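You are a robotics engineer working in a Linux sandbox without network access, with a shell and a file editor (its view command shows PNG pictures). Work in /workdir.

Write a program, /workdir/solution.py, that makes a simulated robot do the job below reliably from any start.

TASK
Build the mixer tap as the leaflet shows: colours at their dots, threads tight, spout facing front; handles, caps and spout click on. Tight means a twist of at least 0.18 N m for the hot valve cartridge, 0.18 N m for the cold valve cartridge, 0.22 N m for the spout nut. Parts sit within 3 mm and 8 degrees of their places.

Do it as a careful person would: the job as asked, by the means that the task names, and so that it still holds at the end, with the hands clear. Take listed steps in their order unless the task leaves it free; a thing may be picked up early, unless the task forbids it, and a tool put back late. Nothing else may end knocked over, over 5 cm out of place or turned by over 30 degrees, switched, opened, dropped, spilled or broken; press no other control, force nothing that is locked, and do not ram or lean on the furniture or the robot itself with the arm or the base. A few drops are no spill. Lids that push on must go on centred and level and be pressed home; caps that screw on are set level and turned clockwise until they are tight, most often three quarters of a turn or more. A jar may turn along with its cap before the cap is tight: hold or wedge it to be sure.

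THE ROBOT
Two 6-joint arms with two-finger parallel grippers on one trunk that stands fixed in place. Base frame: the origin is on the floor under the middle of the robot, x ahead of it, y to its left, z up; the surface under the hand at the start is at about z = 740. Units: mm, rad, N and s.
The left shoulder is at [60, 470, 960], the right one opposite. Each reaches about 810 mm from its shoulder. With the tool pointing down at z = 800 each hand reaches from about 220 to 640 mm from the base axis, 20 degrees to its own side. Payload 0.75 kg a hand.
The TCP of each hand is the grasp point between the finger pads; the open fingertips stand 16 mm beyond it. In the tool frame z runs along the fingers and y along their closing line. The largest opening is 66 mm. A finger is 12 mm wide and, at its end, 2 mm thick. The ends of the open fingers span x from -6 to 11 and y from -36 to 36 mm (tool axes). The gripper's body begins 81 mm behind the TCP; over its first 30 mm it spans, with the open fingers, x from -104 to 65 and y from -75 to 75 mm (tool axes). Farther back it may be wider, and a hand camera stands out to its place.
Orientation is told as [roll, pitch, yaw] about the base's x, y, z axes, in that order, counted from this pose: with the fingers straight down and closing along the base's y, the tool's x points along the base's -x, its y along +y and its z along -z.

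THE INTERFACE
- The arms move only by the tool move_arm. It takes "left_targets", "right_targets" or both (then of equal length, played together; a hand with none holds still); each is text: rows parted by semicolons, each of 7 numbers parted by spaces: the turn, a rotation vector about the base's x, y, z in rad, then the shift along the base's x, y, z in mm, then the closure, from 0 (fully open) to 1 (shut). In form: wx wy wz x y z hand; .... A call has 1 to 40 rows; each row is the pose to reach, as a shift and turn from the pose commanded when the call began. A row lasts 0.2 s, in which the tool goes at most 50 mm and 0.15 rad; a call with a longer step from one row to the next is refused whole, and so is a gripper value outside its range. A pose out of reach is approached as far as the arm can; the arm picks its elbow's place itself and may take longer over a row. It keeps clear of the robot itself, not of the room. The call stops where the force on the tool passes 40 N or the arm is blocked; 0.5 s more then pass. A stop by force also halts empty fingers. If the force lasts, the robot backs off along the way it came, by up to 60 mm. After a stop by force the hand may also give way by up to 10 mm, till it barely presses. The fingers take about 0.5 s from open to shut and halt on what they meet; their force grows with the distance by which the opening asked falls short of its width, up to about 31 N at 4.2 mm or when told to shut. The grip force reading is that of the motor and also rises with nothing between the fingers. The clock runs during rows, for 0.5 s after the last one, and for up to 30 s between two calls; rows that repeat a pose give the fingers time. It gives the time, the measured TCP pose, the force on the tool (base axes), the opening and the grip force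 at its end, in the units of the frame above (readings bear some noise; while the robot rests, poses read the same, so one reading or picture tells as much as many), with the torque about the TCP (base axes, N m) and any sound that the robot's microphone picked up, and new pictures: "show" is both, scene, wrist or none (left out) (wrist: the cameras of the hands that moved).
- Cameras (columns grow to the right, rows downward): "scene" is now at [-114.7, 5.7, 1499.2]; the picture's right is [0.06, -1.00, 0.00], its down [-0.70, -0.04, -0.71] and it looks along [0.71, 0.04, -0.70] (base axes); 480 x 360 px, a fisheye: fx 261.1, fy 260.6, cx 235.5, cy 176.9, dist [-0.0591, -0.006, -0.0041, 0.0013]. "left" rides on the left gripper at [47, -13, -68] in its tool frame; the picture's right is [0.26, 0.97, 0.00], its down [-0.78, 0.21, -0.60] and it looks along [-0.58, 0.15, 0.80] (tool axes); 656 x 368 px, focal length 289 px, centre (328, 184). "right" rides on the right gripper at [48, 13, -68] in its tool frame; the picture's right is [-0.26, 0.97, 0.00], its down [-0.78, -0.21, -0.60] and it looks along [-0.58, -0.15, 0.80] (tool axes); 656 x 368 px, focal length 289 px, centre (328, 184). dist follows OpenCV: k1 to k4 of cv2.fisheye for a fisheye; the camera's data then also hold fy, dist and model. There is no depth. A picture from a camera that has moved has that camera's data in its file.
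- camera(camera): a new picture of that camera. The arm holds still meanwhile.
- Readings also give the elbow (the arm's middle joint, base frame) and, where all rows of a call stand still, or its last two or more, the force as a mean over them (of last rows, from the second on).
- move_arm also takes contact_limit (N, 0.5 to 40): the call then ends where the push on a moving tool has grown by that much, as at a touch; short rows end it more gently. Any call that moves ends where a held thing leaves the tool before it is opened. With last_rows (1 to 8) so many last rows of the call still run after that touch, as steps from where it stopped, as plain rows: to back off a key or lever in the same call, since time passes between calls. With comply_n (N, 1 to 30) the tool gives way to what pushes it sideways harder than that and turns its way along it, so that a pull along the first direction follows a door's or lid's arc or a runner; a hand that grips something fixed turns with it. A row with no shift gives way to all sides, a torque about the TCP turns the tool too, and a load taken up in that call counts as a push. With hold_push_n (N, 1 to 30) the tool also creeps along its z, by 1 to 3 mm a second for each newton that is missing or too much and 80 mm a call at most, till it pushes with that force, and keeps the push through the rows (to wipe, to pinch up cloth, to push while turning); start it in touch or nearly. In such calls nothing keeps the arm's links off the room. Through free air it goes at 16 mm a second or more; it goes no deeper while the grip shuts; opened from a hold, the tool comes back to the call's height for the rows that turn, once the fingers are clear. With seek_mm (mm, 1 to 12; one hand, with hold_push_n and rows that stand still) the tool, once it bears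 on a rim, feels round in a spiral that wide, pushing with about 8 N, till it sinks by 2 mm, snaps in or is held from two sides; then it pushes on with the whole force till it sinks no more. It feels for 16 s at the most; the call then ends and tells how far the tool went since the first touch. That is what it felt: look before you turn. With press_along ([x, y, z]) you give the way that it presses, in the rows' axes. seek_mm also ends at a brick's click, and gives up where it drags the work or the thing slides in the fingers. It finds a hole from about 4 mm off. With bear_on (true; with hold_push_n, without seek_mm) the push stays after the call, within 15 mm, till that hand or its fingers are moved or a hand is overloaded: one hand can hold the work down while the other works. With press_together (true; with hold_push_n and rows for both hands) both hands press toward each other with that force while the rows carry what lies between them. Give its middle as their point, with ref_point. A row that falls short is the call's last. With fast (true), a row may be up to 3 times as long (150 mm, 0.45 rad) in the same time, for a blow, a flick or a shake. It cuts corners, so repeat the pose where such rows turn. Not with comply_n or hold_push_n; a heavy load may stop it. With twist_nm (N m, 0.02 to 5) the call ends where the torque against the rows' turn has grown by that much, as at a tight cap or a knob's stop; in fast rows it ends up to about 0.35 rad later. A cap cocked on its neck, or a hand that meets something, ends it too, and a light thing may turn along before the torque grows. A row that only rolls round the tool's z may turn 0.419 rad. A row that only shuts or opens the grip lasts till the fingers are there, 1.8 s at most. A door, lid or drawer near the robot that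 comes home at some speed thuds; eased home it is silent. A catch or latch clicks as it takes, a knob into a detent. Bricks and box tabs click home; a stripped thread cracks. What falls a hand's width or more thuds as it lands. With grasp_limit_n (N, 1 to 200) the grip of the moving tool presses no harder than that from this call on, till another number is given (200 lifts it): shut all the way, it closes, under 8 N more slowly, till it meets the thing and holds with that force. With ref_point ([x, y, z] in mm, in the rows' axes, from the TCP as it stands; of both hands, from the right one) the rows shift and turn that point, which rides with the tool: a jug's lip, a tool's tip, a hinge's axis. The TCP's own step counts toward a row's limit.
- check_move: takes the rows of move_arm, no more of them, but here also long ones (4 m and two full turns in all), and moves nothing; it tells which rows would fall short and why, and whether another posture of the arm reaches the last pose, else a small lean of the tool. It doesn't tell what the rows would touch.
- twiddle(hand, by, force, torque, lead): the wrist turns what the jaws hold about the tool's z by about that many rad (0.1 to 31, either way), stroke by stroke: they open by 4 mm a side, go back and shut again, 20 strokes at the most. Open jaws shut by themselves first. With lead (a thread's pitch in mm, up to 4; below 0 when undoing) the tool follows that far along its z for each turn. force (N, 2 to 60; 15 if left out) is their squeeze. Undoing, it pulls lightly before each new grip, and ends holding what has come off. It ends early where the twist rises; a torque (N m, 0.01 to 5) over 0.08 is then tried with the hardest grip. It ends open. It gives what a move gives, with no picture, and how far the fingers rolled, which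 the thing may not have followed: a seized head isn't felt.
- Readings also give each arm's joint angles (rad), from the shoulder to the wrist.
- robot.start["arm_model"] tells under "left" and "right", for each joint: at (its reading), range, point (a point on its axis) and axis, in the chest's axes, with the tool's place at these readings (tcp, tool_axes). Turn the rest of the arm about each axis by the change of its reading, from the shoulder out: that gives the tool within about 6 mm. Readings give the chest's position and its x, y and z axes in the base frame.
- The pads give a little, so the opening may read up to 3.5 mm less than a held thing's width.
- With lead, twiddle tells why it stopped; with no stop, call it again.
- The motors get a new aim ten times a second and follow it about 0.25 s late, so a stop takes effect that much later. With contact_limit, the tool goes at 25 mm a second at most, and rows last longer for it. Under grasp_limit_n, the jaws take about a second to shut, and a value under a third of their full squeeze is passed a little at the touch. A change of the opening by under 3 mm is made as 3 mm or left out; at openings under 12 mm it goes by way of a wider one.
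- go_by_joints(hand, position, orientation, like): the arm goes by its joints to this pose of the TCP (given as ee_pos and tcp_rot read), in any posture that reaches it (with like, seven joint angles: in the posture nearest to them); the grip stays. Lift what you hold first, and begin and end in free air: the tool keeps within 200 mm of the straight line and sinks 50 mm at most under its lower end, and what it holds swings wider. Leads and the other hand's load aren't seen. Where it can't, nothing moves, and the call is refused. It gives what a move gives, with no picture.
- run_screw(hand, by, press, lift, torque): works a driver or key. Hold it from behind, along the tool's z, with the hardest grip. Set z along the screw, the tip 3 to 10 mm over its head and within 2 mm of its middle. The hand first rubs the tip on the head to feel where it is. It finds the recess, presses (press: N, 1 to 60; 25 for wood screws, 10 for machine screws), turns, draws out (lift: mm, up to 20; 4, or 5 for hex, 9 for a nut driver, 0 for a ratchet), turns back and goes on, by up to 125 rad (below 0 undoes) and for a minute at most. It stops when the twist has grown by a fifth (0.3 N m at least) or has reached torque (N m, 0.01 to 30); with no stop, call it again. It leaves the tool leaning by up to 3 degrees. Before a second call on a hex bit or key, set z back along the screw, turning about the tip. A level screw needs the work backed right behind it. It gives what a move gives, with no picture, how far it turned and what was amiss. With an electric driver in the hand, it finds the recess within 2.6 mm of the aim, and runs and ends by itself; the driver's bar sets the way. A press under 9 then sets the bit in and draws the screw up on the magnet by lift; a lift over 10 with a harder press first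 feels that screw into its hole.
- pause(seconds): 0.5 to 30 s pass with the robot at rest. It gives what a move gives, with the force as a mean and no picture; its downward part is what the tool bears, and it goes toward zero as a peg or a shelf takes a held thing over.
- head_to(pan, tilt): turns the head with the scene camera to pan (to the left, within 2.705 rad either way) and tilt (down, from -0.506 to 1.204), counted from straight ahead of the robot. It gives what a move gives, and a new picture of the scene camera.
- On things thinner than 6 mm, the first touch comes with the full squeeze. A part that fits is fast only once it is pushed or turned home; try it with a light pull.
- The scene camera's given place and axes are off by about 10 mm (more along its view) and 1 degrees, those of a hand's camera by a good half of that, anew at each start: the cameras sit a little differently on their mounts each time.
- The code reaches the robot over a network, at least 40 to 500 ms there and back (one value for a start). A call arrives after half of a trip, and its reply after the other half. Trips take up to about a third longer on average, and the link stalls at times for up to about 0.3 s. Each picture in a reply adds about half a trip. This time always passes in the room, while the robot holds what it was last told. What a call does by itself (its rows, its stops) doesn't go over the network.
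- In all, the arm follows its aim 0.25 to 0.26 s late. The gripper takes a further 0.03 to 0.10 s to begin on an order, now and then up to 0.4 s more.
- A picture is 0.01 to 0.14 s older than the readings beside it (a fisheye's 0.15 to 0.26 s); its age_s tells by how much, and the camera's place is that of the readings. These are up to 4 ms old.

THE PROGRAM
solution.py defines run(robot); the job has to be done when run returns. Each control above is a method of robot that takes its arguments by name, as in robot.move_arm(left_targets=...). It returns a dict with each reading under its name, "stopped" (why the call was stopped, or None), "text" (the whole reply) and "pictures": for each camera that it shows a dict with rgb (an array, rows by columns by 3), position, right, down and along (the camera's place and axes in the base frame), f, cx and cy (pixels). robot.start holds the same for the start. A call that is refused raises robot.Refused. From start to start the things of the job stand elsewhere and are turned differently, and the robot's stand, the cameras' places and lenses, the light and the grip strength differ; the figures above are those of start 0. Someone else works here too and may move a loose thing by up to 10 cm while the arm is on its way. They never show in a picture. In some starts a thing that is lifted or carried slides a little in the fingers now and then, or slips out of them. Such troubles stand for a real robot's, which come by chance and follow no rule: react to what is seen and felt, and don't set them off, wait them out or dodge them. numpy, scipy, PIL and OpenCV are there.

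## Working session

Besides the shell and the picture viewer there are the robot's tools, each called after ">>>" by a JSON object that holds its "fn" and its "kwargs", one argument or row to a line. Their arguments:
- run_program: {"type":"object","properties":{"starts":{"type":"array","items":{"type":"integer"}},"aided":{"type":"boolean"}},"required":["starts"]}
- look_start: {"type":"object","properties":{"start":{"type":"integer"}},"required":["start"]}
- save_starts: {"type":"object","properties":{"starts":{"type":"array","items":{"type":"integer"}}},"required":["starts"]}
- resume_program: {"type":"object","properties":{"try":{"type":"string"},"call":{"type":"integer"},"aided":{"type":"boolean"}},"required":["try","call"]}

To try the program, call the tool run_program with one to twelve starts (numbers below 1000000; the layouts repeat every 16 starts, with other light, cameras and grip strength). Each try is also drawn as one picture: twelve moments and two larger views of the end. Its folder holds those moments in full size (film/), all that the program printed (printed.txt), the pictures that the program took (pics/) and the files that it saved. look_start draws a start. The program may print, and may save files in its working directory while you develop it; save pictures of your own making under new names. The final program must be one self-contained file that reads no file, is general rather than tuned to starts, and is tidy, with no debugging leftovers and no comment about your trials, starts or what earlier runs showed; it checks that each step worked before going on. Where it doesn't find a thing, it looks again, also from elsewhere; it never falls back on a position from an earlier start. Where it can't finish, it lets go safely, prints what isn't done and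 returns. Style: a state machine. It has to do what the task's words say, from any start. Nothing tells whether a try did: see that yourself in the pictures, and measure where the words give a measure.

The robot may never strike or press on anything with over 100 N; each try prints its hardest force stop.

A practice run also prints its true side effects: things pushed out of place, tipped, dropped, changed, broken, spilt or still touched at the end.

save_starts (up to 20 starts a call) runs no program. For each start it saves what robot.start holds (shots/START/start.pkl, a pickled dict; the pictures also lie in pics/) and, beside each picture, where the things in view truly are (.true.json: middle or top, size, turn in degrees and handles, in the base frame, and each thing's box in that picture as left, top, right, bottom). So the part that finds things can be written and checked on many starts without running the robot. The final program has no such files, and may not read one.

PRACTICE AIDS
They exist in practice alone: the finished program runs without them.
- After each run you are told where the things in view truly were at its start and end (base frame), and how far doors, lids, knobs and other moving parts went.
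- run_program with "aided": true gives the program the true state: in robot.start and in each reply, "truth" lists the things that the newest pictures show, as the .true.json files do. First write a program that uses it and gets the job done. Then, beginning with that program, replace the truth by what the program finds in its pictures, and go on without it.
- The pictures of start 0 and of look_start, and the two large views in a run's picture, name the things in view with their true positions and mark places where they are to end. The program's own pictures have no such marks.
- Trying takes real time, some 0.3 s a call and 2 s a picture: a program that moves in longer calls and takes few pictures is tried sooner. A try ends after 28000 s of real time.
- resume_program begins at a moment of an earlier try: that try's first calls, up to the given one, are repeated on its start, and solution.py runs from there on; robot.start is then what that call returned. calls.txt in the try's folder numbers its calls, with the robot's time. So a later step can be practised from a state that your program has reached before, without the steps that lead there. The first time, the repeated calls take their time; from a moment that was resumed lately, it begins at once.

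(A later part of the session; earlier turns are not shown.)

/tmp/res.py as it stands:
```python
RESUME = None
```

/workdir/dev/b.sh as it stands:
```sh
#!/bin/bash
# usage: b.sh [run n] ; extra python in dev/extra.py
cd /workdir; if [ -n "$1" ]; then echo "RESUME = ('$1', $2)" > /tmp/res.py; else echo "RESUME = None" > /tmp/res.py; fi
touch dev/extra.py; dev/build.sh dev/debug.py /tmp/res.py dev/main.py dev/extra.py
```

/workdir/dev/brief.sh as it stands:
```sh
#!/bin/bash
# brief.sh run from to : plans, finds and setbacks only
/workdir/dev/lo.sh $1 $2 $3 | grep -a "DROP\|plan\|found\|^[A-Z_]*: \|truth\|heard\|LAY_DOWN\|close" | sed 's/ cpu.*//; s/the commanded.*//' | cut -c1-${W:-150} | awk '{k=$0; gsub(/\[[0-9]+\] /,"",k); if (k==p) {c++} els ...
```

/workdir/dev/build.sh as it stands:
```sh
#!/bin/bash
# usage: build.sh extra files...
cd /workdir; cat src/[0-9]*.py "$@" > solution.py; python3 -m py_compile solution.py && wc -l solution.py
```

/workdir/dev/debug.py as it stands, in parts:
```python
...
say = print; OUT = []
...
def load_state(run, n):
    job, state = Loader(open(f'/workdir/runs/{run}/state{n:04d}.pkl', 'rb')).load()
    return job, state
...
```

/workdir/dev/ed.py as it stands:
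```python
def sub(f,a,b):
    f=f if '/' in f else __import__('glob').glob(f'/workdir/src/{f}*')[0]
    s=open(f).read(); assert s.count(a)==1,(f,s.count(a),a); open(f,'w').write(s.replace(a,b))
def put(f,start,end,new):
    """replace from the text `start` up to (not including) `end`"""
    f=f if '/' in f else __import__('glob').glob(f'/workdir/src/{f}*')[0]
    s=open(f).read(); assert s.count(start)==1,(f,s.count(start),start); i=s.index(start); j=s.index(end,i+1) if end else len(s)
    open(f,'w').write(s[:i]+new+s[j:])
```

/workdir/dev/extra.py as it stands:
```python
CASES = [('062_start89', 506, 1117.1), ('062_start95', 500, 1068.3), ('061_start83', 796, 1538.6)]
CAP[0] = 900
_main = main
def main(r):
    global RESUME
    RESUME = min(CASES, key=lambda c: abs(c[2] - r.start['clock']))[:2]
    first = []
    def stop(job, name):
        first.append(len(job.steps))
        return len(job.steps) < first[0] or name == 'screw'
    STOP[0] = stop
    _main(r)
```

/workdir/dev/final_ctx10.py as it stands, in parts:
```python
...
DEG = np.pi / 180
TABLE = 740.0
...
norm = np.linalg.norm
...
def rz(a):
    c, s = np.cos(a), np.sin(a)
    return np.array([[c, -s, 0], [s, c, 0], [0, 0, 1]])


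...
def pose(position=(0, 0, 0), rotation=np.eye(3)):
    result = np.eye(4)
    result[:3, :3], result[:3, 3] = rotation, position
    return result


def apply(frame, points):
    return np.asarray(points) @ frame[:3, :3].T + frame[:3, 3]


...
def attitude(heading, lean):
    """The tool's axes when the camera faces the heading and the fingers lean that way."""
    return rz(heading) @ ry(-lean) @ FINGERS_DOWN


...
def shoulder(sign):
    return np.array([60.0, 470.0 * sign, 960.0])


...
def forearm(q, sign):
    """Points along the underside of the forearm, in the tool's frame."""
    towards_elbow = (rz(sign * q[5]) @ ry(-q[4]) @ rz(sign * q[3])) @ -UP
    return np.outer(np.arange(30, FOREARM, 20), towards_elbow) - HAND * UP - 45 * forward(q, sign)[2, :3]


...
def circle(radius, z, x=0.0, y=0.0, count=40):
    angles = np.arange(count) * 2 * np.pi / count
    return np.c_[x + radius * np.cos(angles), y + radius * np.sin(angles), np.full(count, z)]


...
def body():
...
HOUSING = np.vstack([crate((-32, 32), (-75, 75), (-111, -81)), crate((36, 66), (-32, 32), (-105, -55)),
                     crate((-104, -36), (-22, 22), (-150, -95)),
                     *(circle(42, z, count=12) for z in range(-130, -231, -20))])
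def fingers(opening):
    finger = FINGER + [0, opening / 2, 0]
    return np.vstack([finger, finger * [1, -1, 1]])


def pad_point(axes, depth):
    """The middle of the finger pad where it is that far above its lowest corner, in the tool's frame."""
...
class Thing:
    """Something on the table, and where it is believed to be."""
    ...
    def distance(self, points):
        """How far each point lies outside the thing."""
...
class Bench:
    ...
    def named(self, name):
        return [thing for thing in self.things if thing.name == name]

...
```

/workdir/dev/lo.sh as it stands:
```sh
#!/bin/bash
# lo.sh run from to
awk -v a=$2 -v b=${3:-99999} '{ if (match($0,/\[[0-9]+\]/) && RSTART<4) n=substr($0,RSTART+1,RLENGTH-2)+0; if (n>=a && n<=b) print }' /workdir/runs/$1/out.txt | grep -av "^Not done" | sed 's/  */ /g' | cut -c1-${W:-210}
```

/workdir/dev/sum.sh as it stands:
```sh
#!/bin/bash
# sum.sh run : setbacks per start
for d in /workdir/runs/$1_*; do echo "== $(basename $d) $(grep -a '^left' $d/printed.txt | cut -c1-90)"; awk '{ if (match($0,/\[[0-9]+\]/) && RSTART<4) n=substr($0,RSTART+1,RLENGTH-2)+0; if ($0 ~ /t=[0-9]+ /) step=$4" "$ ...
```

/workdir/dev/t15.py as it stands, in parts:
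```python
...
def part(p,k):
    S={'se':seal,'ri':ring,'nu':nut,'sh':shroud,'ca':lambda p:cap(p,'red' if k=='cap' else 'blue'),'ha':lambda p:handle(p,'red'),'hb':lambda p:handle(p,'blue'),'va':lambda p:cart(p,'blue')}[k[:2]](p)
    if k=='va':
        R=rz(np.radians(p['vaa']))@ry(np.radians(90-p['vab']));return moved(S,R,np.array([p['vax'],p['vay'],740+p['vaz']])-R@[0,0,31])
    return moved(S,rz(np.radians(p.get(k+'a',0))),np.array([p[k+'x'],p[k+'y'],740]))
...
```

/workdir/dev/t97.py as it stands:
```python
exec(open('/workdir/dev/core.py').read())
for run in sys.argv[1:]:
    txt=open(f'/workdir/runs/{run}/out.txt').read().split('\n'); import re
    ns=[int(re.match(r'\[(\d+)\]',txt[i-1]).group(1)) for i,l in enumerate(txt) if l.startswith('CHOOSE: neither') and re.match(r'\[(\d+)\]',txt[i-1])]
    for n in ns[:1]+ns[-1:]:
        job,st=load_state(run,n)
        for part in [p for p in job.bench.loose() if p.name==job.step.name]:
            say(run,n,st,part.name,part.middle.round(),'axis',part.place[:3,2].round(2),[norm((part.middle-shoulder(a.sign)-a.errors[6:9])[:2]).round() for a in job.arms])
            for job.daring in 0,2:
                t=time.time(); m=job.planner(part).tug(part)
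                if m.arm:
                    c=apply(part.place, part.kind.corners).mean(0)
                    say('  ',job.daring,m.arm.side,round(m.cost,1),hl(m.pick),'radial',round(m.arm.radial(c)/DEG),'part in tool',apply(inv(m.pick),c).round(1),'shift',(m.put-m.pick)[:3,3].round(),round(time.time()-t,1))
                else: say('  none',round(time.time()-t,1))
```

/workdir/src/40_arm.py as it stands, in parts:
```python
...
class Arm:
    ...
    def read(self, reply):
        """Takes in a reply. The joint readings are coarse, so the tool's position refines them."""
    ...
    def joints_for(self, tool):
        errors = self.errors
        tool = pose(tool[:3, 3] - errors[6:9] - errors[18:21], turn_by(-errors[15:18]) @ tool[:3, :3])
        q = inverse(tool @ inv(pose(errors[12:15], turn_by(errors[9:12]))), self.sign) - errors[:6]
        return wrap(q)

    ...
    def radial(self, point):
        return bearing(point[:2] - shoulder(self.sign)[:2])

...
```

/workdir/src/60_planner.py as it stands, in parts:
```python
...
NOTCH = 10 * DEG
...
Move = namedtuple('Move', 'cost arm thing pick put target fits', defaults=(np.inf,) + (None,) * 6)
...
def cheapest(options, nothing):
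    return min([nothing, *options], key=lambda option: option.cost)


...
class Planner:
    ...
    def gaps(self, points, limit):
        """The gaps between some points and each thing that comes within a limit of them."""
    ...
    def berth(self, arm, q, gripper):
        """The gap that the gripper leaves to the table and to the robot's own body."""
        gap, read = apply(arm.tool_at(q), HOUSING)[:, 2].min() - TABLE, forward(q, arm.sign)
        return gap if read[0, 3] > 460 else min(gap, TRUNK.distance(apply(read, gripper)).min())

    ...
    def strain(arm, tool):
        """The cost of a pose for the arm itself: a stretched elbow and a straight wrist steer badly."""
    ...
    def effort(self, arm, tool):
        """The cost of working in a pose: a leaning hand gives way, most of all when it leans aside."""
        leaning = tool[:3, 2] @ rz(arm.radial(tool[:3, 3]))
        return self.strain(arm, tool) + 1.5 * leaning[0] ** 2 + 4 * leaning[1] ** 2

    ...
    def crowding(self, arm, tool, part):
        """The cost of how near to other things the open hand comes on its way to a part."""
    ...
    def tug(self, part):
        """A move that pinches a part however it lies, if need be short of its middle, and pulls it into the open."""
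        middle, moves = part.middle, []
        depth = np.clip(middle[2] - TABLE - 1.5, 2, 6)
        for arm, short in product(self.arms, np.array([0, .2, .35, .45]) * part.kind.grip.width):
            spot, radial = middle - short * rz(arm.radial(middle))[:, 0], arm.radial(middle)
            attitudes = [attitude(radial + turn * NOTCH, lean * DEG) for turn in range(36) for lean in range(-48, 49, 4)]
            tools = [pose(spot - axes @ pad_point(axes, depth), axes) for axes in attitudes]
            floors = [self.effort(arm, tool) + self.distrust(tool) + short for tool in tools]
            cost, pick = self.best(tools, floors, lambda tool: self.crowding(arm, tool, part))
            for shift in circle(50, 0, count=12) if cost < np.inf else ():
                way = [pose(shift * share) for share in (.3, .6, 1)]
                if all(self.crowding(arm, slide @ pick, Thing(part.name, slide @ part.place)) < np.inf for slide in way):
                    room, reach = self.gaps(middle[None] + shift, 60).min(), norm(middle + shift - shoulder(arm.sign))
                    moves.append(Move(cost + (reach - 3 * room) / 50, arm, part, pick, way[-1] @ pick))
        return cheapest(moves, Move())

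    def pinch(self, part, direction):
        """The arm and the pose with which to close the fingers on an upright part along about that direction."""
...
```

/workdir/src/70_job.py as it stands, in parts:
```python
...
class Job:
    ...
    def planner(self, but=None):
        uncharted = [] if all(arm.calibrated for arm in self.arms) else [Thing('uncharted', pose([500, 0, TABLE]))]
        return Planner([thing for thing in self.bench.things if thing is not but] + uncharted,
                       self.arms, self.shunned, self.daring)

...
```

```bash
cd /workdir; for r in 067_start89 068_start95 069_start83; do echo == $r; dev/brief.sh $r 0 | head -40; done
```

```text
== 067_start89
 plan left 22.9 at [694. 94. 762.] pick h-31 l44 put h-31 l44 to [640. 75. 773.] TUG
 [522] found [] 0.1
 [524] found [('nut', [658.0, 68.0, 762.0])] 1.4
 plan left 18.5 at [658. 68. 762.] pick h83 l-18 put h-132 l-18 to [353. 32. 762.]
 [530] close w 42.1
[531] t=1184 LAY_DOWN nut
 [547] found [] 0.0
 [549] found [('nut', [383.0, 67.0, 747.0])] 1.2
 plan left 16.0 at [383. 67. 747.] pick h-140 l-40 put h-96 l50 to [361. 50. 762.]
 [557] close w 43.0
[558] t=1257 LAY_DOWN nut
LAY_DOWN: the left arm was stopped: stopped in row 7 (left hand): the held thing left the tool; 
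 [567] found [] 1.1
 [569] found [('nut', [379.0, 48.0, 747.0])] 1.4
 plan right 16.0 at [379. 48. 747.] pick h-70 l-40 put h96 l50 to [361. 30. 762.]
 [578] close w 42.4
[579] t=1328 LAY_DOWN nut
 [594] found [] 0.1
 [596] found [('nut', [380.0, 36.0, 762.0])] 0.9
 plan left 8.8 at [380. 36. 762.] pick h90 l-45 put h0 l35 to [356. 40. 749.]
 [603] close w 42.1
[604] t=1390 LAY_DOWN nut
 [619] found [] 0.0
 [621] found [('nut', [365.0, 41.0, 753.0])] 1.4
 plan left 0.1 at [365. 41. 753.] pick h-60 l10 put h-40 l10 to [498. 115. 794.]
 [627] close w 42.4
 truth [('spout nut', [490.0, 100.0, 804.0], 0, -115.0)]
== 068_start95
 plan right 24.4 at [667. -69. 762.] pick h23 l48 put h23 l48 to [631. -32. 773.] TUG
TUG: the right arm was stopped: out of reach
 [518] found [('nut', [655.0, -27.0, 747.0])] 1.4
CHOOSE: neither hand can get the nut to its place
 [525] found [('nut', [657.0, -27.0, 747.0])] 1.3
CHOOSE: neither hand can get the nut to its place
 [532] found [('nut', [655.0, -28.0, 747.0])] 1.3
CHOOSE: neither hand can get the nut to its place
 [539] found [('nut', [655.0, -27.0, 747.0])] 1.7
CHOOSE: neither hand can get the nut to its place
 [546] found [('nut', [655.0, -27.0, 747.0])] 1.6
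CHOOSE: neither hand can get the nut to its place
 [553] found [('nut', [656.0, -27.0, 747.0])] 1.8
CHOOSE: neither hand can get the nut to its place
 [560] found [('nut', [655.0, -28.0, 747.0])] 2.0
CHOOSE: neither hand can get the nut to its place
 [567] found [('nut', [655.0, -28.0, 747.0])] 1.8
CHOOSE: neither hand can get the nut to its place
 [574] found [('nut', [656.0, -27.0, 747.0])] 1.8
CHOOSE: neither hand can get the nut to its place
 [581] found [('nut', [654.0, -28.0, 753.0])] 1.5
CHOOSE: neither hand can get the nut to its place
 [588] found [('nut', [655.0, -28.0, 747.0])] 1.7
CHOOSE: neither hand can get the nut to its place
 [595] found [('nut', [656.0, -27.0, 747.0])] 1.5
CHOOSE: neither hand can get the nut to its place
== 069_start83
 plan left 25.2 at [642. 117. 761.] pick h9 l24 put h9 l24 to [634. 172. 773.] TUG
 [811] found [('red handle', [645.0, 166.0, 761.0]), ('red cap', [652.0, 218.0, 745.0])] 6.4
 plan left 21.5 at [645. 166. 761.] pick h13 l24 put h13 l24 to [593. 194. 773.] TUG
 [826] found [('red handle', [603.0, 190.0, 761.0])] 4.2
 plan left 11.0 at [603. 190. 761.] pick h-96 l33 put h-96 l33 to [381. 12. 750.]
FETCH: the left hand did not get to its place
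 plan left 12.7 at [603. 191. 761.] pick h-97 l34 put h-120 l34 to [306. 10. 750.]
FETCH: the red handle is not where it was
 [843] found [('red handle', [610.0, 207.0, 760.0]), ('red cap', [651.0, 217.0, 745.0])] 5.7
 plan left 2.1 at [610. 207. 760.] pick h-33 l10 put h45 l10 to [514. 120. 828.]
 [849] close w 23.4
 [870] ~~ heard: snap
 truth [('hot cross handle', [490.0, 126.0, 841.0], 0, -90.0), ('cold cross handle', [287.0, -266.0, 755.0], 0, -20.0)]
```

```bash
cd /workdir; cat > dev/t100.py <<'E'
exec(open('/workdir/dev/core.py').read())
for run,n in ('068_start95',500),('068_start95',518):
    job,st=load_state(run,n); part=job.bench.named('nut')[0]; job.daring=2; P=job.planner(part); arm=job.arms[1]
    middle=part.middle; depth=np.clip(middle[2]-TABLE-1.5,2,6); radial=arm.radial(middle); say(middle,job.bench.body.place[:3,3],norm((middle-shoulder(-1)-arm.errors[6:9])[:2]))
    for short in np.array([0,.2,.35,.45])*44:
        spot=middle-short*rz(radial)[:,0]; ok=[]
        for turn in range(36):
            for lean in range(-48,49,4):
                axes=attitude(radial+turn*NOTCH,lean*DEG); tool=pose(spot-axes@pad_point(axes,depth),axes)
                if P.strain(arm,tool)<np.inf:
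                    q=arm.joints_for(tool); bulk=apply(tool,np.vstack([HOUSING,forearm(q,arm.sign)]))
                    ok.append((round(P.gaps(bulk,20).min(),1),round(P.berth(arm,q,HOUSING),1),round(part.distance(apply(tool,fingers(54))).min(),1),turn*10,lean,round(P.crowding(arm,tool,part),1)))
        say(short,len(ok),[tuple(map(float,o)) for o in sorted(ok)[::-1][:4]])
E
python3 dev/t100.py; dev/lo.sh 068_start95 500 512
```

```text
[666.75 -68.71 761.95] [472.98  21.53 740.  ] 740.0579022210909
0.0 0 []
8.8 4 [(20.0, 20.7, 2.9, 0.0, 48.0, 0.4), (20.0, 20.7, 2.6, 350.0, 48.0, 0.3), (20.0, 14.1, 2.1, 180.0, -48.0, 1.2), (0.1, 14.1, 2.7, 170.0, -48.0, inf)]
15.399999999999999 13 [(20.0, 27.0, 5.6, 0.0, 44.0, 0.2), (20.0, 27.0, 4.4, 350.0, 44.0, 0.2), (20.0, 24.6, 5.0, 180.0, -44.0, 0.3), (20.0, 24.6, 1.3, 190.0, -44.0, 0.2)]
19.8 16 [(20.0, 35.1, 7.1, 180.0, -40.0, 0.2), (20.0, 27.0, 8.4, 350.0, 44.0, 0.2), (20.0, 27.0, 7.3, 0.0, 44.0, 0.2), (20.0, 27.0, 3.9, 10.0, 44.0, 0.2)]
[654.99 -27.28 747.4 ] [472.98  21.53 740.  ] 751.9257058135306
0.0 0 []
8.8 0 []
15.399999999999999 0 []
19.8 0 []
[500] t=0 CHOOSE nut
 plan right 24.4 at [667. -69. 762.] pick h23 l48 put h23 l48 to [631. -32. 773.] TUG cpu 2.0
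[500] t=0 FETCH nut
 [502] fit see_body 0.00 0 r[0. 0. 0.] t[0. 0. 0.]
 [502] fit see_part 0.47 70 r[-0. 0.1 -3.2] t[ 3.1 0.3 -1.6]
 [505] come miss [-0.3 0.7 -0.2] a0.1
[505] t=1078 TUG nut
 [508] ~~ right hand out of reach, approached as far as the arm can: row 7 (row 7: joint 2 at its end (1 is at the shoulder); short by 5.0 mm and 0.0 rad)
TUG: the right arm was stopped: out of reach
[508] t=1085 RECOVER nut
[512] t=1091 SURVEY nut
```

```bash
cd /workdir; python3 - <<'E'
exec(open('dev/ed.py').read())
put('60','            for shift in circle(50, 0, count=12) if','        return cheapest(moves, Move())\n\n    def pinch','''            for shift in [*circle(60, 0, count=12), *circle(30, 0, count=12)] if cost < np.inf else ():
                way = [pose(shift * share) for share in (.3, .6, 1)]
                after = 2 * self.effort(arm, way[-1] @ pick) - self.gaps(middle[None] + shift, 70).min() / 15
                if all(self.crowding(arm, slide @ pick, Thing(part.name, slide @ part.place)) < np.inf for slide in way):
                    moves.append(Move(cost + after, arm, part, pick, way[-1] @ pick))
''')
E
python3 dev/t97.py 061_start83 062_start89 062_start95 061_start82
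```

```text
061_start83 796 choose red handle [642. 117. 761.] axis [-0.13 -0.81  0.57] [np.float64(663.0), np.float64(815.0)]
  none 1.8
   2 left 11.7 h-1 l20 radial -31 part in tool [-5.3 -4.6 15.4] shift [ 0. 30.  0.] 2.4
061_start83 877 choose red handle [643. 117. 761.] axis [-0.13 -0.8   0.58] [np.float64(664.0), np.float64(815.0)]
  none 1.7
   2 left 11.8 h-1 l20 radial -31 part in tool [-5.3 -4.6 15.4] shift [ 0. 30.  0.] 2.3
062_start89 506 choose nut [694.  94. 762.] axis [-0.07 -1.   -0.  ] [np.float64(735.0), np.float64(832.0)]
   0 left 11.7 h-31 l44 radial -30 part in tool [-0.3  2.5 16.1] shift [-30.   0.   0.] 2.1
   2 left 11.6 h-31 l44 radial -30 part in tool [-0.3  2.5 16.1] shift [-30.   0.   0.] 2.4
062_start89 952 choose shroud [806. 408. 759.] axis [ 0.18  0.97 -0.16] [np.float64(740.0), np.float64(1135.0)]
  none 1.2
  none 1.1
062_start95 500 choose nut [667. -69. 762.] axis [-0.98 -0.19 -0.09] [np.float64(843.0), np.float64(740.0)]
   0 right 13.5 h23 l48 radial 33 part in tool [-2.3  0.9 18.5] shift [-30.   0.   0.] 2.0
   2 right 13.3 h23 l48 radial 33 part in tool [-2.3  0.9 18.5] shift [-30.   0.   0.] 2.3
062_start95 673 choose nut [668. -68. 762.] axis [-0.98 -0.17 -0.1 ] [np.float64(844.0), np.float64(742.0)]
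   0 right 14.2 h33 l48 radial 33 part in tool [-2.3 -1.1 18.5] shift [-26.  15.   0.] 2.6
   2 right 13.9 h33 l48 radial 33 part in tool [-2.3 -1.1 18.5] shift [-26.  15.   0.] 2.8
061_start82 1179 choose spout [577.  -0. 752.] axis [-0.18 -0.98  0.03] [np.float64(708.0), np.float64(688.0)]
  none 1.5
  none 1.5
061_start82 1543 choose spout [577.  -0. 752.] axis [-0.18 -0.98  0.03] [np.float64(708.0), np.float64(688.0)]
  none 3.1
  none 3.0
```

```bash
cd /workdir; dev/b.sh
```

```text
2028 solution.py
```

>>> {"fn": "resume_program", "kwargs": {
  "try": "062_start95",
  "call": 500,
  "aided": true
}}

```text
start 95: the program ran to its end; ended at 2372 s after 367 calls; force stops 0; side effects: none; picture: runs/070_start95/film.png
truly, at the start (base frame, mm): valve seal middle [378.0, 36.0, 743.0], turned 108.0 degrees; chrome shroud middle [298.0, 95.0, 759.0], turned 149.0 degrees; chrome shroud middle [391.0, -33.0, 759.0], turned -132.0 degrees; nylon gland ring middle [570.0, -210.0, 743.0], turned 58.0 degrees; spout nut middle [585.0, -118.0, 750.0], turned -178.0 degrees; swan neck spout middle [539.0, -310.0, 835.0], turned -90.0 degrees; hot valve cartridge middle [307.0, 248.0, 753.0], turned -75.0 degrees; cold valve cartridge middle [574.0, 36.0, 753.0], turned -152.0 degrees; hot cross handle middle [611.0, 197.0, 755.0], turned 134.0 degrees; cold cross handle middle [322.0, -141.0, 755.0], turned 75.0 degrees; hot index cap middle [598.0, 277.0, 746.0], turned -13.0 degrees; cold index cap middle [637.0, -226.0, 746.0], turned -115.0 degrees
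truly, at the end (base frame, mm): chrome shroud middle [298.0, 95.0, 759.0], turned 149.0 degrees; valve seal middle [490.0, -75.0, 790.0], turned -34.0 degrees; chrome shroud middle [391.0, -33.0, 759.0], turned -132.0 degrees; nylon gland ring middle [490.0, 1.0, 801.0], turned 118.0 degrees; spout nut middle [692.0, -75.0, 751.0], turned -12.0 degrees; swan neck spout middle [539.0, -310.0, 835.0], turned -90.0 degrees; hot valve cartridge middle [490.0, 76.0, 809.0], turned 84.0 degrees; cold valve cartridge middle [490.0, -76.0, 809.0], turned -80.0 degrees; hot cross handle middle [611.0, 197.0, 755.0], turned 134.0 degrees; cold cross handle middle [322.0, -141.0, 755.0], turned 75.0 degrees
left ['nut', 'shroud', 'shroud', 'red handle', 'blue handle', 'red cap', 'blue cap', 'spout'] clock 2372
real 785 cpu 188 calls 867
```

```bash
cd /workdir; dev/brief.sh 070_start95 0 | head -30; echo "CAP[0] = 3300" > dev/extra.py; dev/b.sh
```

```text
 plan right 13.3 at [667. -69. 762.] pick h23 l48 put h23 l48 to [626. -75. 773.] TUG
TUG: the right arm was stopped: stopped in row 4 (right hand): the held thing left the tool; 
 [517] found [] 3.4
 [519] found [('nut', [664.0, -63.0, 747.0])] 3.6
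 plan right 27.1 at [664. -63. 747.] pick h-146 l-44 put h-146 l-44 to [ 626. -104. 754.] TUG
TUG: the right arm was stopped: stopped in row 1 (right hand): the held thing left the tool; 
 [536] found [] 1.5
 [540] found [] 0.0
 [542] found [] 1.5
 [544] found [] 0.1
 [546] found [] 0.0
 [550] found [] 1.6
 [552] found [] 1.3
   x2
 [557] found [] 1.6
 [559] found [] 1.8
 [561] found [] 1.6
 [563] found [] 1.3
 [568] found [] 1.5
 [570] found [] 1.3
   x2
SURVEY: the nut was not found
 [578] found [] 1.3
 [582] found [] 0.0
 [584] found [] 1.2
 [586] found [] 0.0
 [591] found [] 3.5
 [593] found [] 1.5
 [595] found [] 2.6
 [597] found [] 0.0
2017 solution.py
```

>>> {"fn": "run_program", "kwargs": {
  "starts": [91,97,98,99,100,101,102,103,104,105,106,107],
  "aided": true
}}

```text
start 91: the program ran to its end; ended at 1580 s after 854 calls; force stops 0; side effects: none; picture: runs/071_start91/film.png
truly, at the start (base frame, mm): valve seal middle [418.0, 287.0, 743.0], turned -85.0 degrees; chrome shroud middle [289.0, 288.0, 759.0], turned 179.0 degrees; valve seal middle [621.0, 132.0, 743.0], turned 121.0 degrees; chrome shroud middle [484.0, -156.0, 759.0], turned -178.0 degrees; nylon gland ring middle [412.0, -154.0, 743.0], turned 154.0 degrees; spout nut middle [379.0, -8.0, 750.0], turned -56.0 degrees; swan neck spout middle [539.0, -260.0, 835.0], turned -90.0 degrees; hot valve cartridge middle [355.0, 169.0, 753.0], turned -87.0 degrees; cold valve cartridge middle [471.0, 453.0, 754.0], turned -43.0 degrees; hot cross handle middle [613.0, 244.0, 755.0], turned 75.0 degrees; cold cross handle middle [311.0, -103.0, 755.0], turned 58.0 degrees; hot index cap middle [384.0, 75.0, 746.0], turned -176.0 degrees
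truly, at the end (base frame, mm): chrome shroud middle [490.0, 126.0, 801.0], turned 80.0 degrees; chrome shroud middle [491.0, -25.0, 801.0], turned -138.0 degrees; spout nut middle [490.0, 50.0, 798.0], turned -75.0 degrees; swan neck spout middle [451.0, 48.0, 865.0], turned -88.0 degrees; hot cross handle middle [490.0, 126.0, 841.0], turned 89.0 degrees; cold cross handle middle [490.0, -26.0, 841.0], turned -90.0 degrees; hot index cap middle [490.0, 126.0, 856.0], turned 173.0 degrees; cold index cap middle [490.0, -26.0, 856.0], turned -147.0 degrees
left [] clock 1580
real 1196 cpu 54 calls 854

start 97: the program ran to its end; ended at 1998 s after 884 calls; force stops 0; side effects: none; picture: runs/071_start97/film.png
truly, at the start (base frame, mm): valve seal middle [601.0, -165.0, 743.0], turned 35.0 degrees; chrome shroud middle [371.0, -180.0, 759.0], turned 60.0 degrees; valve seal middle [345.0, -57.0, 743.0], turned -18.0 degrees; chrome shroud middle [626.0, -240.0, 759.0], turned -161.0 degrees; nylon gland ring middle [337.0, -379.0, 743.0], turned 126.0 degrees; spout nut middle [496.0, -343.0, 750.0], turned -104.0 degrees; swan neck spout middle [539.0, -460.0, 835.0], turned -90.0 degrees; hot valve cartridge middle [324.0, 174.0, 753.0], turned 149.0 degrees; cold valve cartridge middle [263.0, 84.0, 753.0], turned -32.0 degrees; hot cross handle middle [435.0, 252.0, 755.0], turned 9.0 degrees; cold cross handle middle [602.0, -363.0, 755.0], turned 38.0 degrees; cold index cap middle [669.0, -352.0, 746.0], turned 79.0 degrees; leaflet middle [774.0, -25.0, 873.0], turned -92.0 degrees
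truly, at the end (base frame, mm): chrome shroud middle [490.0, -74.0, 801.0], turned -19.0 degrees; chrome shroud middle [491.0, -226.0, 801.0], turned -122.0 degrees; nylon gland ring middle [490.0, -150.0, 801.0], turned -134.0 degrees; spout nut middle [490.0, -150.0, 798.0], turned -110.0 degrees; swan neck spout middle [556.0, -471.0, 771.0], turned -171.0 degrees; hot cross handle middle [490.0, -74.0, 841.0], turned -90.0 degrees; cold cross handle middle [490.0, -226.0, 841.0], turned 0.0 degrees; hot index cap middle [490.0, -74.0, 856.0], turned -77.0 degrees
left ['spout'] clock 1998
real 1455 cpu 83 calls 884

start 98: the program ran to its end; ended at 2019 s after 946 calls; force stops 0; side effects: none; picture: runs/071_start98/film.png
truly, at the start (base frame, mm): valve seal middle [429.0, 345.0, 743.0], turned 142.0 degrees; chrome shroud middle [647.0, 362.0, 759.0], turned -46.0 degrees; valve seal middle [426.0, -137.0, 743.0], turned 47.0 degrees; chrome shroud middle [369.0, -253.0, 759.0], turned 178.0 degrees; nylon gland ring middle [520.0, -179.0, 743.0], turned -3.0 degrees; spout nut middle [698.0, -201.0, 750.0], turned -91.0 degrees; swan neck spout middle [539.0, -260.0, 835.0], turned -90.0 degrees; hot valve cartridge middle [445.0, 434.0, 753.0], turned 127.0 degrees; cold valve cartridge middle [506.0, 208.0, 753.0], turned 150.0 degrees; hot cross handle middle [333.0, 200.0, 755.0], turned -49.0 degrees; cold cross handle middle [283.0, -227.0, 755.0], turned -32.0 degrees; hot index cap middle [590.0, 57.0, 746.0], turned -103.0 degrees; cold index cap middle [599.0, -54.0, 746.0], turned -41.0 degrees
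truly, at the end (base frame, mm): chrome shroud middle [490.0, 126.0, 801.0], turned -74.0 degrees; chrome shroud middle [490.0, -26.0, 801.0], turned -1.0 degrees; spout nut middle [490.0, 50.0, 798.0], turned -55.0 degrees; swan neck spout middle [451.0, 49.0, 865.0], turned -88.0 degrees; hot cross handle middle [490.0, 126.0, 841.0], turned 180.0 degrees; cold cross handle middle [490.0, -26.0, 841.0], turned -180.0 degrees; hot index cap middle [490.0, 126.0, 856.0], turned -132.0 degrees; cold index cap middle [490.0, -26.0, 856.0], turned -96.0 degrees
left [] clock 2019
real 1421 cpu 56 calls 946

start 99: the program ran to its end; ended at 1682 s after 888 calls; force stops 0; side effects: none; picture: runs/071_start99/film.png
truly, at the start (base frame, mm): valve seal middle [289.0, 185.0, 743.0], turned 174.0 degrees; chrome shroud middle [312.0, 5.0, 759.0], turned -98.0 degrees; valve seal middle [393.0, 41.0, 743.0], turned 17.0 degrees; chrome shroud middle [427.0, -182.0, 759.0], turned -141.0 degrees; nylon gland ring middle [419.0, 288.0, 743.0], turned -18.0 degrees; spout nut middle [367.0, 149.0, 750.0], turned -75.0 degrees; swan neck spout middle [539.0, -260.0, 835.0], turned -90.0 degrees; hot valve cartridge middle [595.0, 383.0, 753.0], turned 85.0 degrees; cold valve cartridge middle [577.0, 21.0, 753.0], turned 3.0 degrees; hot cross handle middle [624.0, 150.0, 755.0], turned -142.0 degrees; cold cross handle middle [287.0, -266.0, 755.0], turned -20.0 degrees; hot index cap middle [627.0, 225.0, 746.0], turned -112.0 degrees; cold index cap middle [527.0, -165.0, 746.0], turned 125.0 degrees
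truly, at the end (base frame, mm): chrome shroud middle [490.0, 126.0, 801.0], turned -79.0 degrees; chrome shroud middle [490.0, -25.0, 801.0], turned 29.0 degrees; nylon gland ring middle [490.0, 49.0, 801.0], turned 173.0 degrees; spout nut middle [490.0, 50.0, 798.0], turned 136.0 degrees; swan neck spout middle [451.0, 50.0, 865.0], turned -90.0 degrees; hot cross handle middle [490.0, 126.0, 841.0], turned 180.0 degrees; cold cross handle middle [490.0, -26.0, 841.0], turned -180.0 degrees; hot index cap middle [490.0, 126.0, 856.0], turned -140.0 degrees; cold index cap middle [490.0, -26.0, 856.0], turned -144.0 degrees
left [] clock 1682
real 1291 cpu 67 calls 888

start 100: the program ran to its end; ended at 1788 s after 878 calls; force stops 0; side effects: none; picture: runs/071_start100/film.png
truly, at the start (base frame, mm): chrome shroud middle [427.0, 458.0, 759.0], turned 64.0 degrees; valve seal middle [604.0, 140.0, 743.0], turned -167.0 degrees; chrome shroud middle [441.0, -91.0, 759.0], turned 30.0 degrees; nylon gland ring middle [432.0, 334.0, 743.0], turned -37.0 degrees; spout nut middle [353.0, 205.0, 750.0], turned -152.0 degrees; swan neck spout middle [539.0, -160.0, 835.0], turned -90.0 degrees; hot valve cartridge middle [406.0, 89.0, 753.0], turned 13.0 degrees; cold valve cartridge middle [610.0, 436.0, 753.0], turned 131.0 degrees; hot cross handle middle [316.0, 438.0, 755.0], turned 5.0 degrees; cold cross handle middle [574.0, -44.0, 755.0], turned 0.0 degrees; hot index cap middle [373.0, 299.0, 746.0], turned -135.0 degrees; cold index cap middle [369.0, 101.0, 746.0], turned 8.0 degrees
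truly, at the end (base frame, mm): chrome shroud middle [491.0, 226.0, 801.0], turned 35.0 degrees; chrome shroud middle [490.0, 74.0, 801.0], turned 0.0 degrees; spout nut middle [490.0, 150.0, 798.0], turned -171.0 degrees; swan neck spout middle [451.0, 150.0, 865.0], turned -89.0 degrees; hot cross handle middle [490.0, 226.0, 841.0], turned 0.0 degrees; cold cross handle middle [490.0, 74.0, 841.0], turned 0.0 degrees; cold index cap middle [490.0, 74.0, 856.0], turned 66.0 degrees
left [] clock 1788
real 1355 cpu 65 calls 878

start 101: the program ran to its end; ended at 1748 s after 915 calls; force stops 0; side effects: none; picture: runs/071_start101/film.png
truly, at the start (base frame, mm): valve seal middle [296.0, 254.0, 743.0], turned -82.0 degrees; chrome shroud middle [367.0, 87.0, 759.0], turned -93.0 degrees; chrome shroud middle [462.0, -119.0, 759.0], turned -122.0 degrees; nylon gland ring middle [566.0, 31.0, 743.0], turned -162.0 degrees; spout nut middle [297.0, 71.0, 750.0], turned -52.0 degrees; swan neck spout middle [539.0, -210.0, 835.0], turned -90.0 degrees; hot valve cartridge middle [323.0, 330.0, 753.0], turned -31.0 degrees; cold valve cartridge middle [646.0, 147.0, 753.0], turned 145.0 degrees; hot cross handle middle [638.0, 375.0, 755.0], turned 45.0 degrees; cold cross handle middle [326.0, -154.0, 755.0], turned -151.0 degrees; cold index cap middle [624.0, 75.0, 746.0], turned 43.0 degrees
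truly, at the end (base frame, mm): chrome shroud middle [491.0, 176.0, 801.0], turned -74.0 degrees; chrome shroud middle [491.0, 24.0, 801.0], turned -63.0 degrees; spout nut middle [490.0, 100.0, 798.0], turned -96.0 degrees; swan neck spout middle [451.0, 99.0, 865.0], turned -88.0 degrees; hot cross handle middle [490.0, 176.0, 841.0], turned 0.0 degrees; cold cross handle middle [490.0, 24.0, 841.0], turned 1.0 degrees; cold index cap middle [490.0, 24.0, 856.0], turned 22.0 degrees
left [] clock 1748
real 1322 cpu 64 calls 915

start 102: the program ran to its end; ended at 1954 s after 910 calls; force stops 0; side effects: none; picture: runs/071_start102/film.png
truly, at the start (base frame, mm): valve seal middle [573.0, 165.0, 743.0], turned -28.0 degrees; chrome shroud middle [439.0, 282.0, 759.0], turned 96.0 degrees; chrome shroud middle [482.0, -199.0, 759.0], turned 45.0 degrees; nylon gland ring middle [368.0, 86.0, 743.0], turned -171.0 degrees; spout nut middle [645.0, 105.0, 750.0], turned 173.0 degrees; swan neck spout middle [539.0, -310.0, 835.0], turned -90.0 degrees; hot valve cartridge middle [308.0, 104.0, 753.0], turned -139.0 degrees; cold valve cartridge middle [372.0, 219.0, 753.0], turned 75.0 degrees; hot cross handle middle [667.0, 306.0, 755.0], turned 137.0 degrees; cold cross handle middle [287.0, -253.0, 755.0], turned 136.0 degrees; hot index cap middle [589.0, -6.0, 746.0], turned -49.0 degrees; cold index cap middle [623.0, -420.0, 746.0], turned 91.0 degrees
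truly, at the end (base frame, mm): chrome shroud middle [490.0, 77.0, 801.0], turned 15.0 degrees; chrome shroud middle [490.0, -77.0, 801.0], turned 64.0 degrees; spout nut middle [490.0, 0.0, 798.0], turned 147.0 degrees; swan neck spout middle [451.0, 0.0, 865.0], turned -89.0 degrees; hot cross handle middle [490.0, 76.0, 841.0], turned 90.0 degrees; cold cross handle middle [490.0, -76.0, 841.0], turned 0.0 degrees; hot index cap middle [490.0, 76.0, 856.0], turned -166.0 degrees; cold index cap middle [490.0, -76.0, 856.0], turned 130.0 degrees
left [] clock 1954
real 1383 cpu 51 calls 910

start 103: the program ran to its end; ended at 1851 s after 835 calls; force stops 0; side effects: none; picture: runs/071_start103/film.png
truly, at the start (base frame, mm): chrome shroud middle [549.0, 184.0, 759.0], turned 38.0 degrees; valve seal middle [351.0, -116.0, 743.0], turned 22.0 degrees; chrome shroud middle [511.0, -94.0, 759.0], turned 134.0 degrees; nylon gland ring middle [572.0, 37.0, 743.0], turned -131.0 degrees; spout nut middle [587.0, -137.0, 750.0], turned 96.0 degrees; swan neck spout middle [489.0, -260.0, 835.0], turned -90.0 degrees; hot valve cartridge middle [319.0, 97.0, 753.0], turned 3.0 degrees; cold valve cartridge middle [298.0, 259.0, 753.0], turned -9.0 degrees; hot cross handle middle [282.0, 388.0, 755.0], turned 84.0 degrees; cold cross handle middle [425.0, -155.0, 755.0], turned 180.0 degrees; cold index cap middle [393.0, -232.0, 746.0], turned -34.0 degrees
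truly, at the end (base frame, mm): chrome shroud middle [440.0, 126.0, 801.0], turned 29.0 degrees; chrome shroud middle [440.0, -26.0, 801.0], turned -176.0 degrees; spout nut middle [440.0, 50.0, 798.0], turned 92.0 degrees; swan neck spout middle [401.0, 49.0, 865.0], turned -89.0 degrees; hot cross handle middle [440.0, 126.0, 841.0], turned 1.0 degrees; cold cross handle middle [440.0, -26.0, 841.0], turned -90.0 degrees; hot index cap middle [440.0, 126.0, 856.0], turned 130.0 degrees; cold index cap middle [440.0, -26.0, 856.0], turned 105.0 degrees
left [] clock 1850
real 1337 cpu 63 calls 835

start 104: the program ran to its end; ended at 1457 s after 779 calls; force stops 0; side effects: none; picture: runs/071_start104/film.png
truly, at the start (base frame, mm): valve seal middle [584.0, 195.0, 743.0], turned -36.0 degrees; chrome shroud middle [242.0, 140.0, 759.0], turned 46.0 degrees; valve seal middle [430.0, -160.0, 743.0], turned 127.0 degrees; chrome shroud middle [298.0, -33.0, 759.0], turned -75.0 degrees; nylon gland ring middle [256.0, -98.0, 743.0], turned 71.0 degrees; spout nut middle [558.0, 5.0, 750.0], turned -59.0 degrees; swan neck spout middle [489.0, -210.0, 835.0], turned -90.0 degrees; hot valve cartridge middle [323.0, 76.0, 753.0], turned 7.0 degrees; cold valve cartridge middle [579.0, 116.0, 753.0], turned -58.0 degrees; hot cross handle middle [391.0, 322.0, 755.0], turned 90.0 degrees; cold cross handle middle [443.0, -322.0, 755.0], turned 47.0 degrees; cold index cap middle [356.0, 234.0, 746.0], turned 159.0 degrees; leaflet middle [729.0, 127.0, 873.0], turned -89.0 degrees
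truly, at the end (base frame, mm): chrome shroud middle [439.0, 25.0, 801.0], turned 175.0 degrees; chrome shroud middle [441.0, 176.0, 801.0], turned -35.0 degrees; spout nut middle [440.0, 100.0, 798.0], turned 12.0 degrees; swan neck spout middle [401.0, 99.0, 865.0], turned -89.0 degrees; hot cross handle middle [440.0, 176.0, 841.0], turned 90.0 degrees; cold cross handle middle [440.0, 24.0, 841.0], turned 0.0 degrees; cold index cap middle [440.0, 24.0, 856.0], turned 97.0 degrees
left [] clock 1456
real 1115 cpu 60 calls 779

start 105: the program ran to its end; ended at 1691 s after 841 calls; force stops 0; side effects: none; picture: runs/071_start105/film.png
truly, at the start (base frame, mm): chrome shroud middle [626.0, -31.0, 759.0], turned -50.0 degrees; valve seal middle [635.0, 113.0, 743.0], turned 175.0 degrees; chrome shroud middle [499.0, -105.0, 759.0], turned -11.0 degrees; nylon gland ring middle [326.0, -7.0, 743.0], turned 14.0 degrees; spout nut middle [572.0, 158.0, 750.0], turned -62.0 degrees; swan neck spout middle [539.0, -210.0, 835.0], turned -90.0 degrees; hot valve cartridge middle [392.0, 56.0, 753.0], turned -130.0 degrees; cold valve cartridge middle [537.0, 473.0, 753.0], turned -122.0 degrees; hot cross handle middle [411.0, 365.0, 755.0], turned 150.0 degrees; cold cross handle middle [369.0, -135.0, 755.0], turned 55.0 degrees; hot index cap middle [333.0, 341.0, 746.0], turned -170.0 degrees
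truly, at the end (base frame, mm): chrome shroud middle [490.0, 24.0, 801.0], turned -70.0 degrees; chrome shroud middle [491.0, 175.0, 801.0], turned 89.0 degrees; spout nut middle [490.0, 100.0, 798.0], turned -71.0 degrees; swan neck spout middle [451.0, 99.0, 865.0], turned -89.0 degrees; hot cross handle middle [490.0, 176.0, 841.0], turned 90.0 degrees; cold cross handle middle [490.0, 24.0, 841.0], turned -89.0 degrees; cold index cap middle [490.0, 24.0, 856.0], turned -132.0 degrees
left [] clock 1691
real 1224 cpu 52 calls 841

start 106: the program ran to its end; ended at 1543 s after 795 calls; force stops 0; side effects: none; picture: runs/071_start106/film.png
truly, at the start (base frame, mm): valve seal middle [620.0, 138.0, 743.0], turned -10.0 degrees; chrome shroud middle [605.0, 362.0, 759.0], turned 114.0 degrees; valve seal middle [527.0, 192.0, 743.0], turned 78.0 degrees; chrome shroud middle [514.0, -117.0, 759.0], turned -17.0 degrees; nylon gland ring middle [588.0, -25.0, 743.0], turned 145.0 degrees; spout nut middle [412.0, -265.0, 750.0], turned -78.0 degrees; swan neck spout middle [489.0, -210.0, 835.0], turned -90.0 degrees; hot valve cartridge middle [589.0, 85.0, 753.0], turned 106.0 degrees; hot cross handle middle [296.0, 258.0, 755.0], turned -56.0 degrees; cold cross handle middle [290.0, -123.0, 755.0], turned 117.0 degrees; cold index cap middle [303.0, 147.0, 746.0], turned -46.0 degrees; leaflet middle [764.0, 219.0, 873.0], turned -93.0 degrees
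truly, at the end (base frame, mm): chrome shroud middle [441.0, 176.0, 801.0], turned 84.0 degrees; chrome shroud middle [439.0, 24.0, 801.0], turned 53.0 degrees; spout nut middle [440.0, 100.0, 798.0], turned -145.0 degrees; swan neck spout middle [401.0, 99.0, 865.0], turned -88.0 degrees; hot cross handle middle [440.0, 176.0, 841.0], turned -90.0 degrees; cold cross handle middle [440.0, 24.0, 841.0], turned -90.0 degrees; cold index cap middle [440.0, 24.0, 856.0], turned 45.0 degrees
left [] clock 1543
real 1151 cpu 52 calls 795

start 107: the program ran to its end; ended at 1566 s after 889 calls; force stops 0; side effects: none; picture: runs/071_start107/film.png
truly, at the start (base frame, mm): valve seal middle [418.0, 287.0, 743.0], turned -85.0 degrees; chrome shroud middle [289.0, 288.0, 759.0], turned 179.0 degrees; valve seal middle [621.0, 132.0, 743.0], turned 121.0 degrees; chrome shroud middle [484.0, -156.0, 759.0], turned -178.0 degrees; nylon gland ring middle [412.0, -154.0, 743.0], turned 154.0 degrees; spout nut middle [379.0, -8.0, 750.0], turned -56.0 degrees; swan neck spout middle [539.0, -260.0, 835.0], turned -90.0 degrees; hot valve cartridge middle [355.0, 169.0, 753.0], turned -87.0 degrees; cold valve cartridge middle [471.0, 453.0, 754.0], turned -43.0 degrees; hot cross handle middle [613.0, 244.0, 755.0], turned 75.0 degrees; cold cross handle middle [311.0, -103.0, 755.0], turned 58.0 degrees; hot index cap middle [384.0, 75.0, 746.0], turned -176.0 degrees
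truly, at the end (base frame, mm): chrome shroud middle [490.0, 126.0, 801.0], turned 81.0 degrees; chrome shroud middle [491.0, -26.0, 801.0], turned -127.0 degrees; spout nut middle [490.0, 50.0, 798.0], turned -34.0 degrees; swan neck spout middle [451.0, 49.0, 865.0], turned -89.0 degrees; hot cross handle middle [490.0, 126.0, 841.0], turned 0.0 degrees; cold cross handle middle [490.0, -26.0, 841.0], turned -180.0 degrees; hot index cap middle [490.0, 126.0, 856.0], turned 175.0 degrees; cold index cap middle [490.0, -26.0, 856.0], turned -148.0 degrees
left [] clock 1566
real 1193 cpu 51 calls 889
```

```bash
cd /workdir; N=8 dev/sum.sh 071; grep -an "CHOOSE spout" runs/071_start97/out.txt | head -2; n=$(grep -a "CHOOSE spout" runs/071_start97/out.txt | head -1 | sed 's/\[\([0-9]*\)\].*/\1/'); dev/lo.sh 071_start97 $n $((n+45)) | cut -c1-160
```

```text
== 071_start100 left [] clock 1788
 293 (blue cartridge) INSERT: the blue cartridge does not go in
 847 (spout ) INSERT: the spout does not go in
== 071_start101 left [] clock 1748
 730 (red handle) INSERT: the red handle does not go in
   x3
== 071_start102 left [] clock 1954
== 071_start103 left [] clock 1850
 268 (blue cartridge) FETCH: the blue cartridge is not where it was
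== 071_start104 left [] clock 1456
 118 (red cartridge) INSERT: the red cartridge does not go in
== 071_start105 left [] clock 1691
 252 (blue cartridge) INSERT: the blue cartridge does not go in
 416 (gland ring) FETCH: the gland ring is not where it was
== 071_start106 left [] clock 1543
== 071_start107 left [] clock 1566
 672 (shroud ) INSERT: the shroud does not go in
 739 (blue handle) FETCH: the blue handle is not where it was
== 071_start91 left [] clock 1580
 229 (blue cartridge) FETCH: the blue cartridge is not where it was
== 071_start97 left ['spout'] clock 1998
 790 (spout ) INSERT: the right hand did not get to its place
   x4
 818 (spout ) LAY_DOWN: the right hand did not get to its place
 833 (spout ) FETCH: the spout is not where it was
   x9
== 071_start98 left [] clock 2019
 155 (red cartridge) INSERT: the red cartridge does not go in
 467 (gland ring) FETCH: the right fingers did not close well on the part
== 071_start99 left [] clock 1682
 782 (red cap) FETCH: the red cap is not where it was
423:[775] t=1704 CHOOSE spout
467:[831] t=1809 CHOOSE spout
 [775] fit see_body 1.00 172 r[-0. -0. -0.] t[ 0.2 -0.1 0.4]
 [775] fit measure 0.80 37 r[-0.3 -0.3 -0. ] t[-0.4 0.3 0.2]
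 measured blue cap (array([-0.2, -0.3, 0. ]), array([-0.1, 0.1, -0.5]))
 truth [('hot index cap', [490.0, -74.0, 856.0], 0, -77.0), ('cold index cap', [490.0, -226.0, 856.0], 0, 109.0)]
[775] t=1704 CHOOSE spout
 plan right 3.2 at [ 570. -455. 848.] pick h-89 l-40 put h-89 l-40 to [ 478. -144. 784.] cpu 0.4
[775] t=1704 FETCH spout
 [777] fit see_body 0.00 0 r[0. 0. 0.] t[0. 0. 0.]
 [777] fit see_part 0.98 59 r[0. 0. 0.2] t[0.5 2.9 0.1]
 [777] fit see_part 0.88 136 r[-0.1 -0.8 0.1] t[-0.9 0.1 -0.9]
 [782] come miss [ 0.6 -0.4 -0.6] a0.2
 [783] close w 19.2
 [784] bear F-3 foot [ 92.8 -305. 22.1] tilt 1.3
 [785] bear F-3 foot [ 93.3 -304. 32.7] tilt 1.4
 [786] bear F-3 foot [ 95.8 -302.5 43.6] tilt 1.8
 [787] bear F-3 foot [ 94.9 -301.8 56.4] tilt 1.8
[788] t=1731 CARRY spout
 [790] fit see_held 0.51 78 r[ 3.2 -3. -3. ] t[-2.5 -1. 4. ]
 [790] fit see_body 1.00 135 r[-0.1 -0. -0.1] t[ 0.2 -0.3 0.3]
[790] t=1735 INSERT spout
INSERT: the right hand did not get to its place
[794] t=1742 RECOVER spout
[795] t=1745 CARRY spout
 [797] fit see_held 0.44 70 r[ 3.5 -5.2 -3.8] t[ 1.1 -2.1 1.5]
 [797] fit see_body 1.00 136 r[-0. 0. 0.] t[-0.2 -0.1 0. ]
[797] t=1747 INSERT spout
INSERT: the right hand did not get to its place
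[801] t=1755 RECOVER spout
[802] t=1757 CARRY spout
 [804] fit see_held 0.45 76 r[ 3.4 -7.4 -3.5] t[ 0.1 -1.7 2. ]
 [804] fit see_body 0.97 141 r[ 0. -0.1 -0. ] t[0.2 0.1 0.3]
[804] t=1760 INSERT spout
INSERT: the right hand did not get to its place
[808] t=1767 RECOVER spout
[809] t=1770 CARRY spout
 [811] fit see_held 0.45 74 r[ 2.4 -7.6 -1.1] t[-0.4 -1.5 1.5]
 [811] fit see_body 0.97 130 r[ 0. 0. -0.] t[-0.1 0.1 -0. ]
[811] t=1772 INSERT spout
INSERT: the right hand did not get to its place
[815] t=1779 RECOVER spout
[816] t=1781 LAY_DOWN spout
 [818] fit see_held 0.38 64 r[ -0.2 -10.3 -1.1] t[ 0.1 -0.7 -2.2]
LAY_DOWN: the right hand did not get to its place
[820] t=1790 RECOVER spout
```

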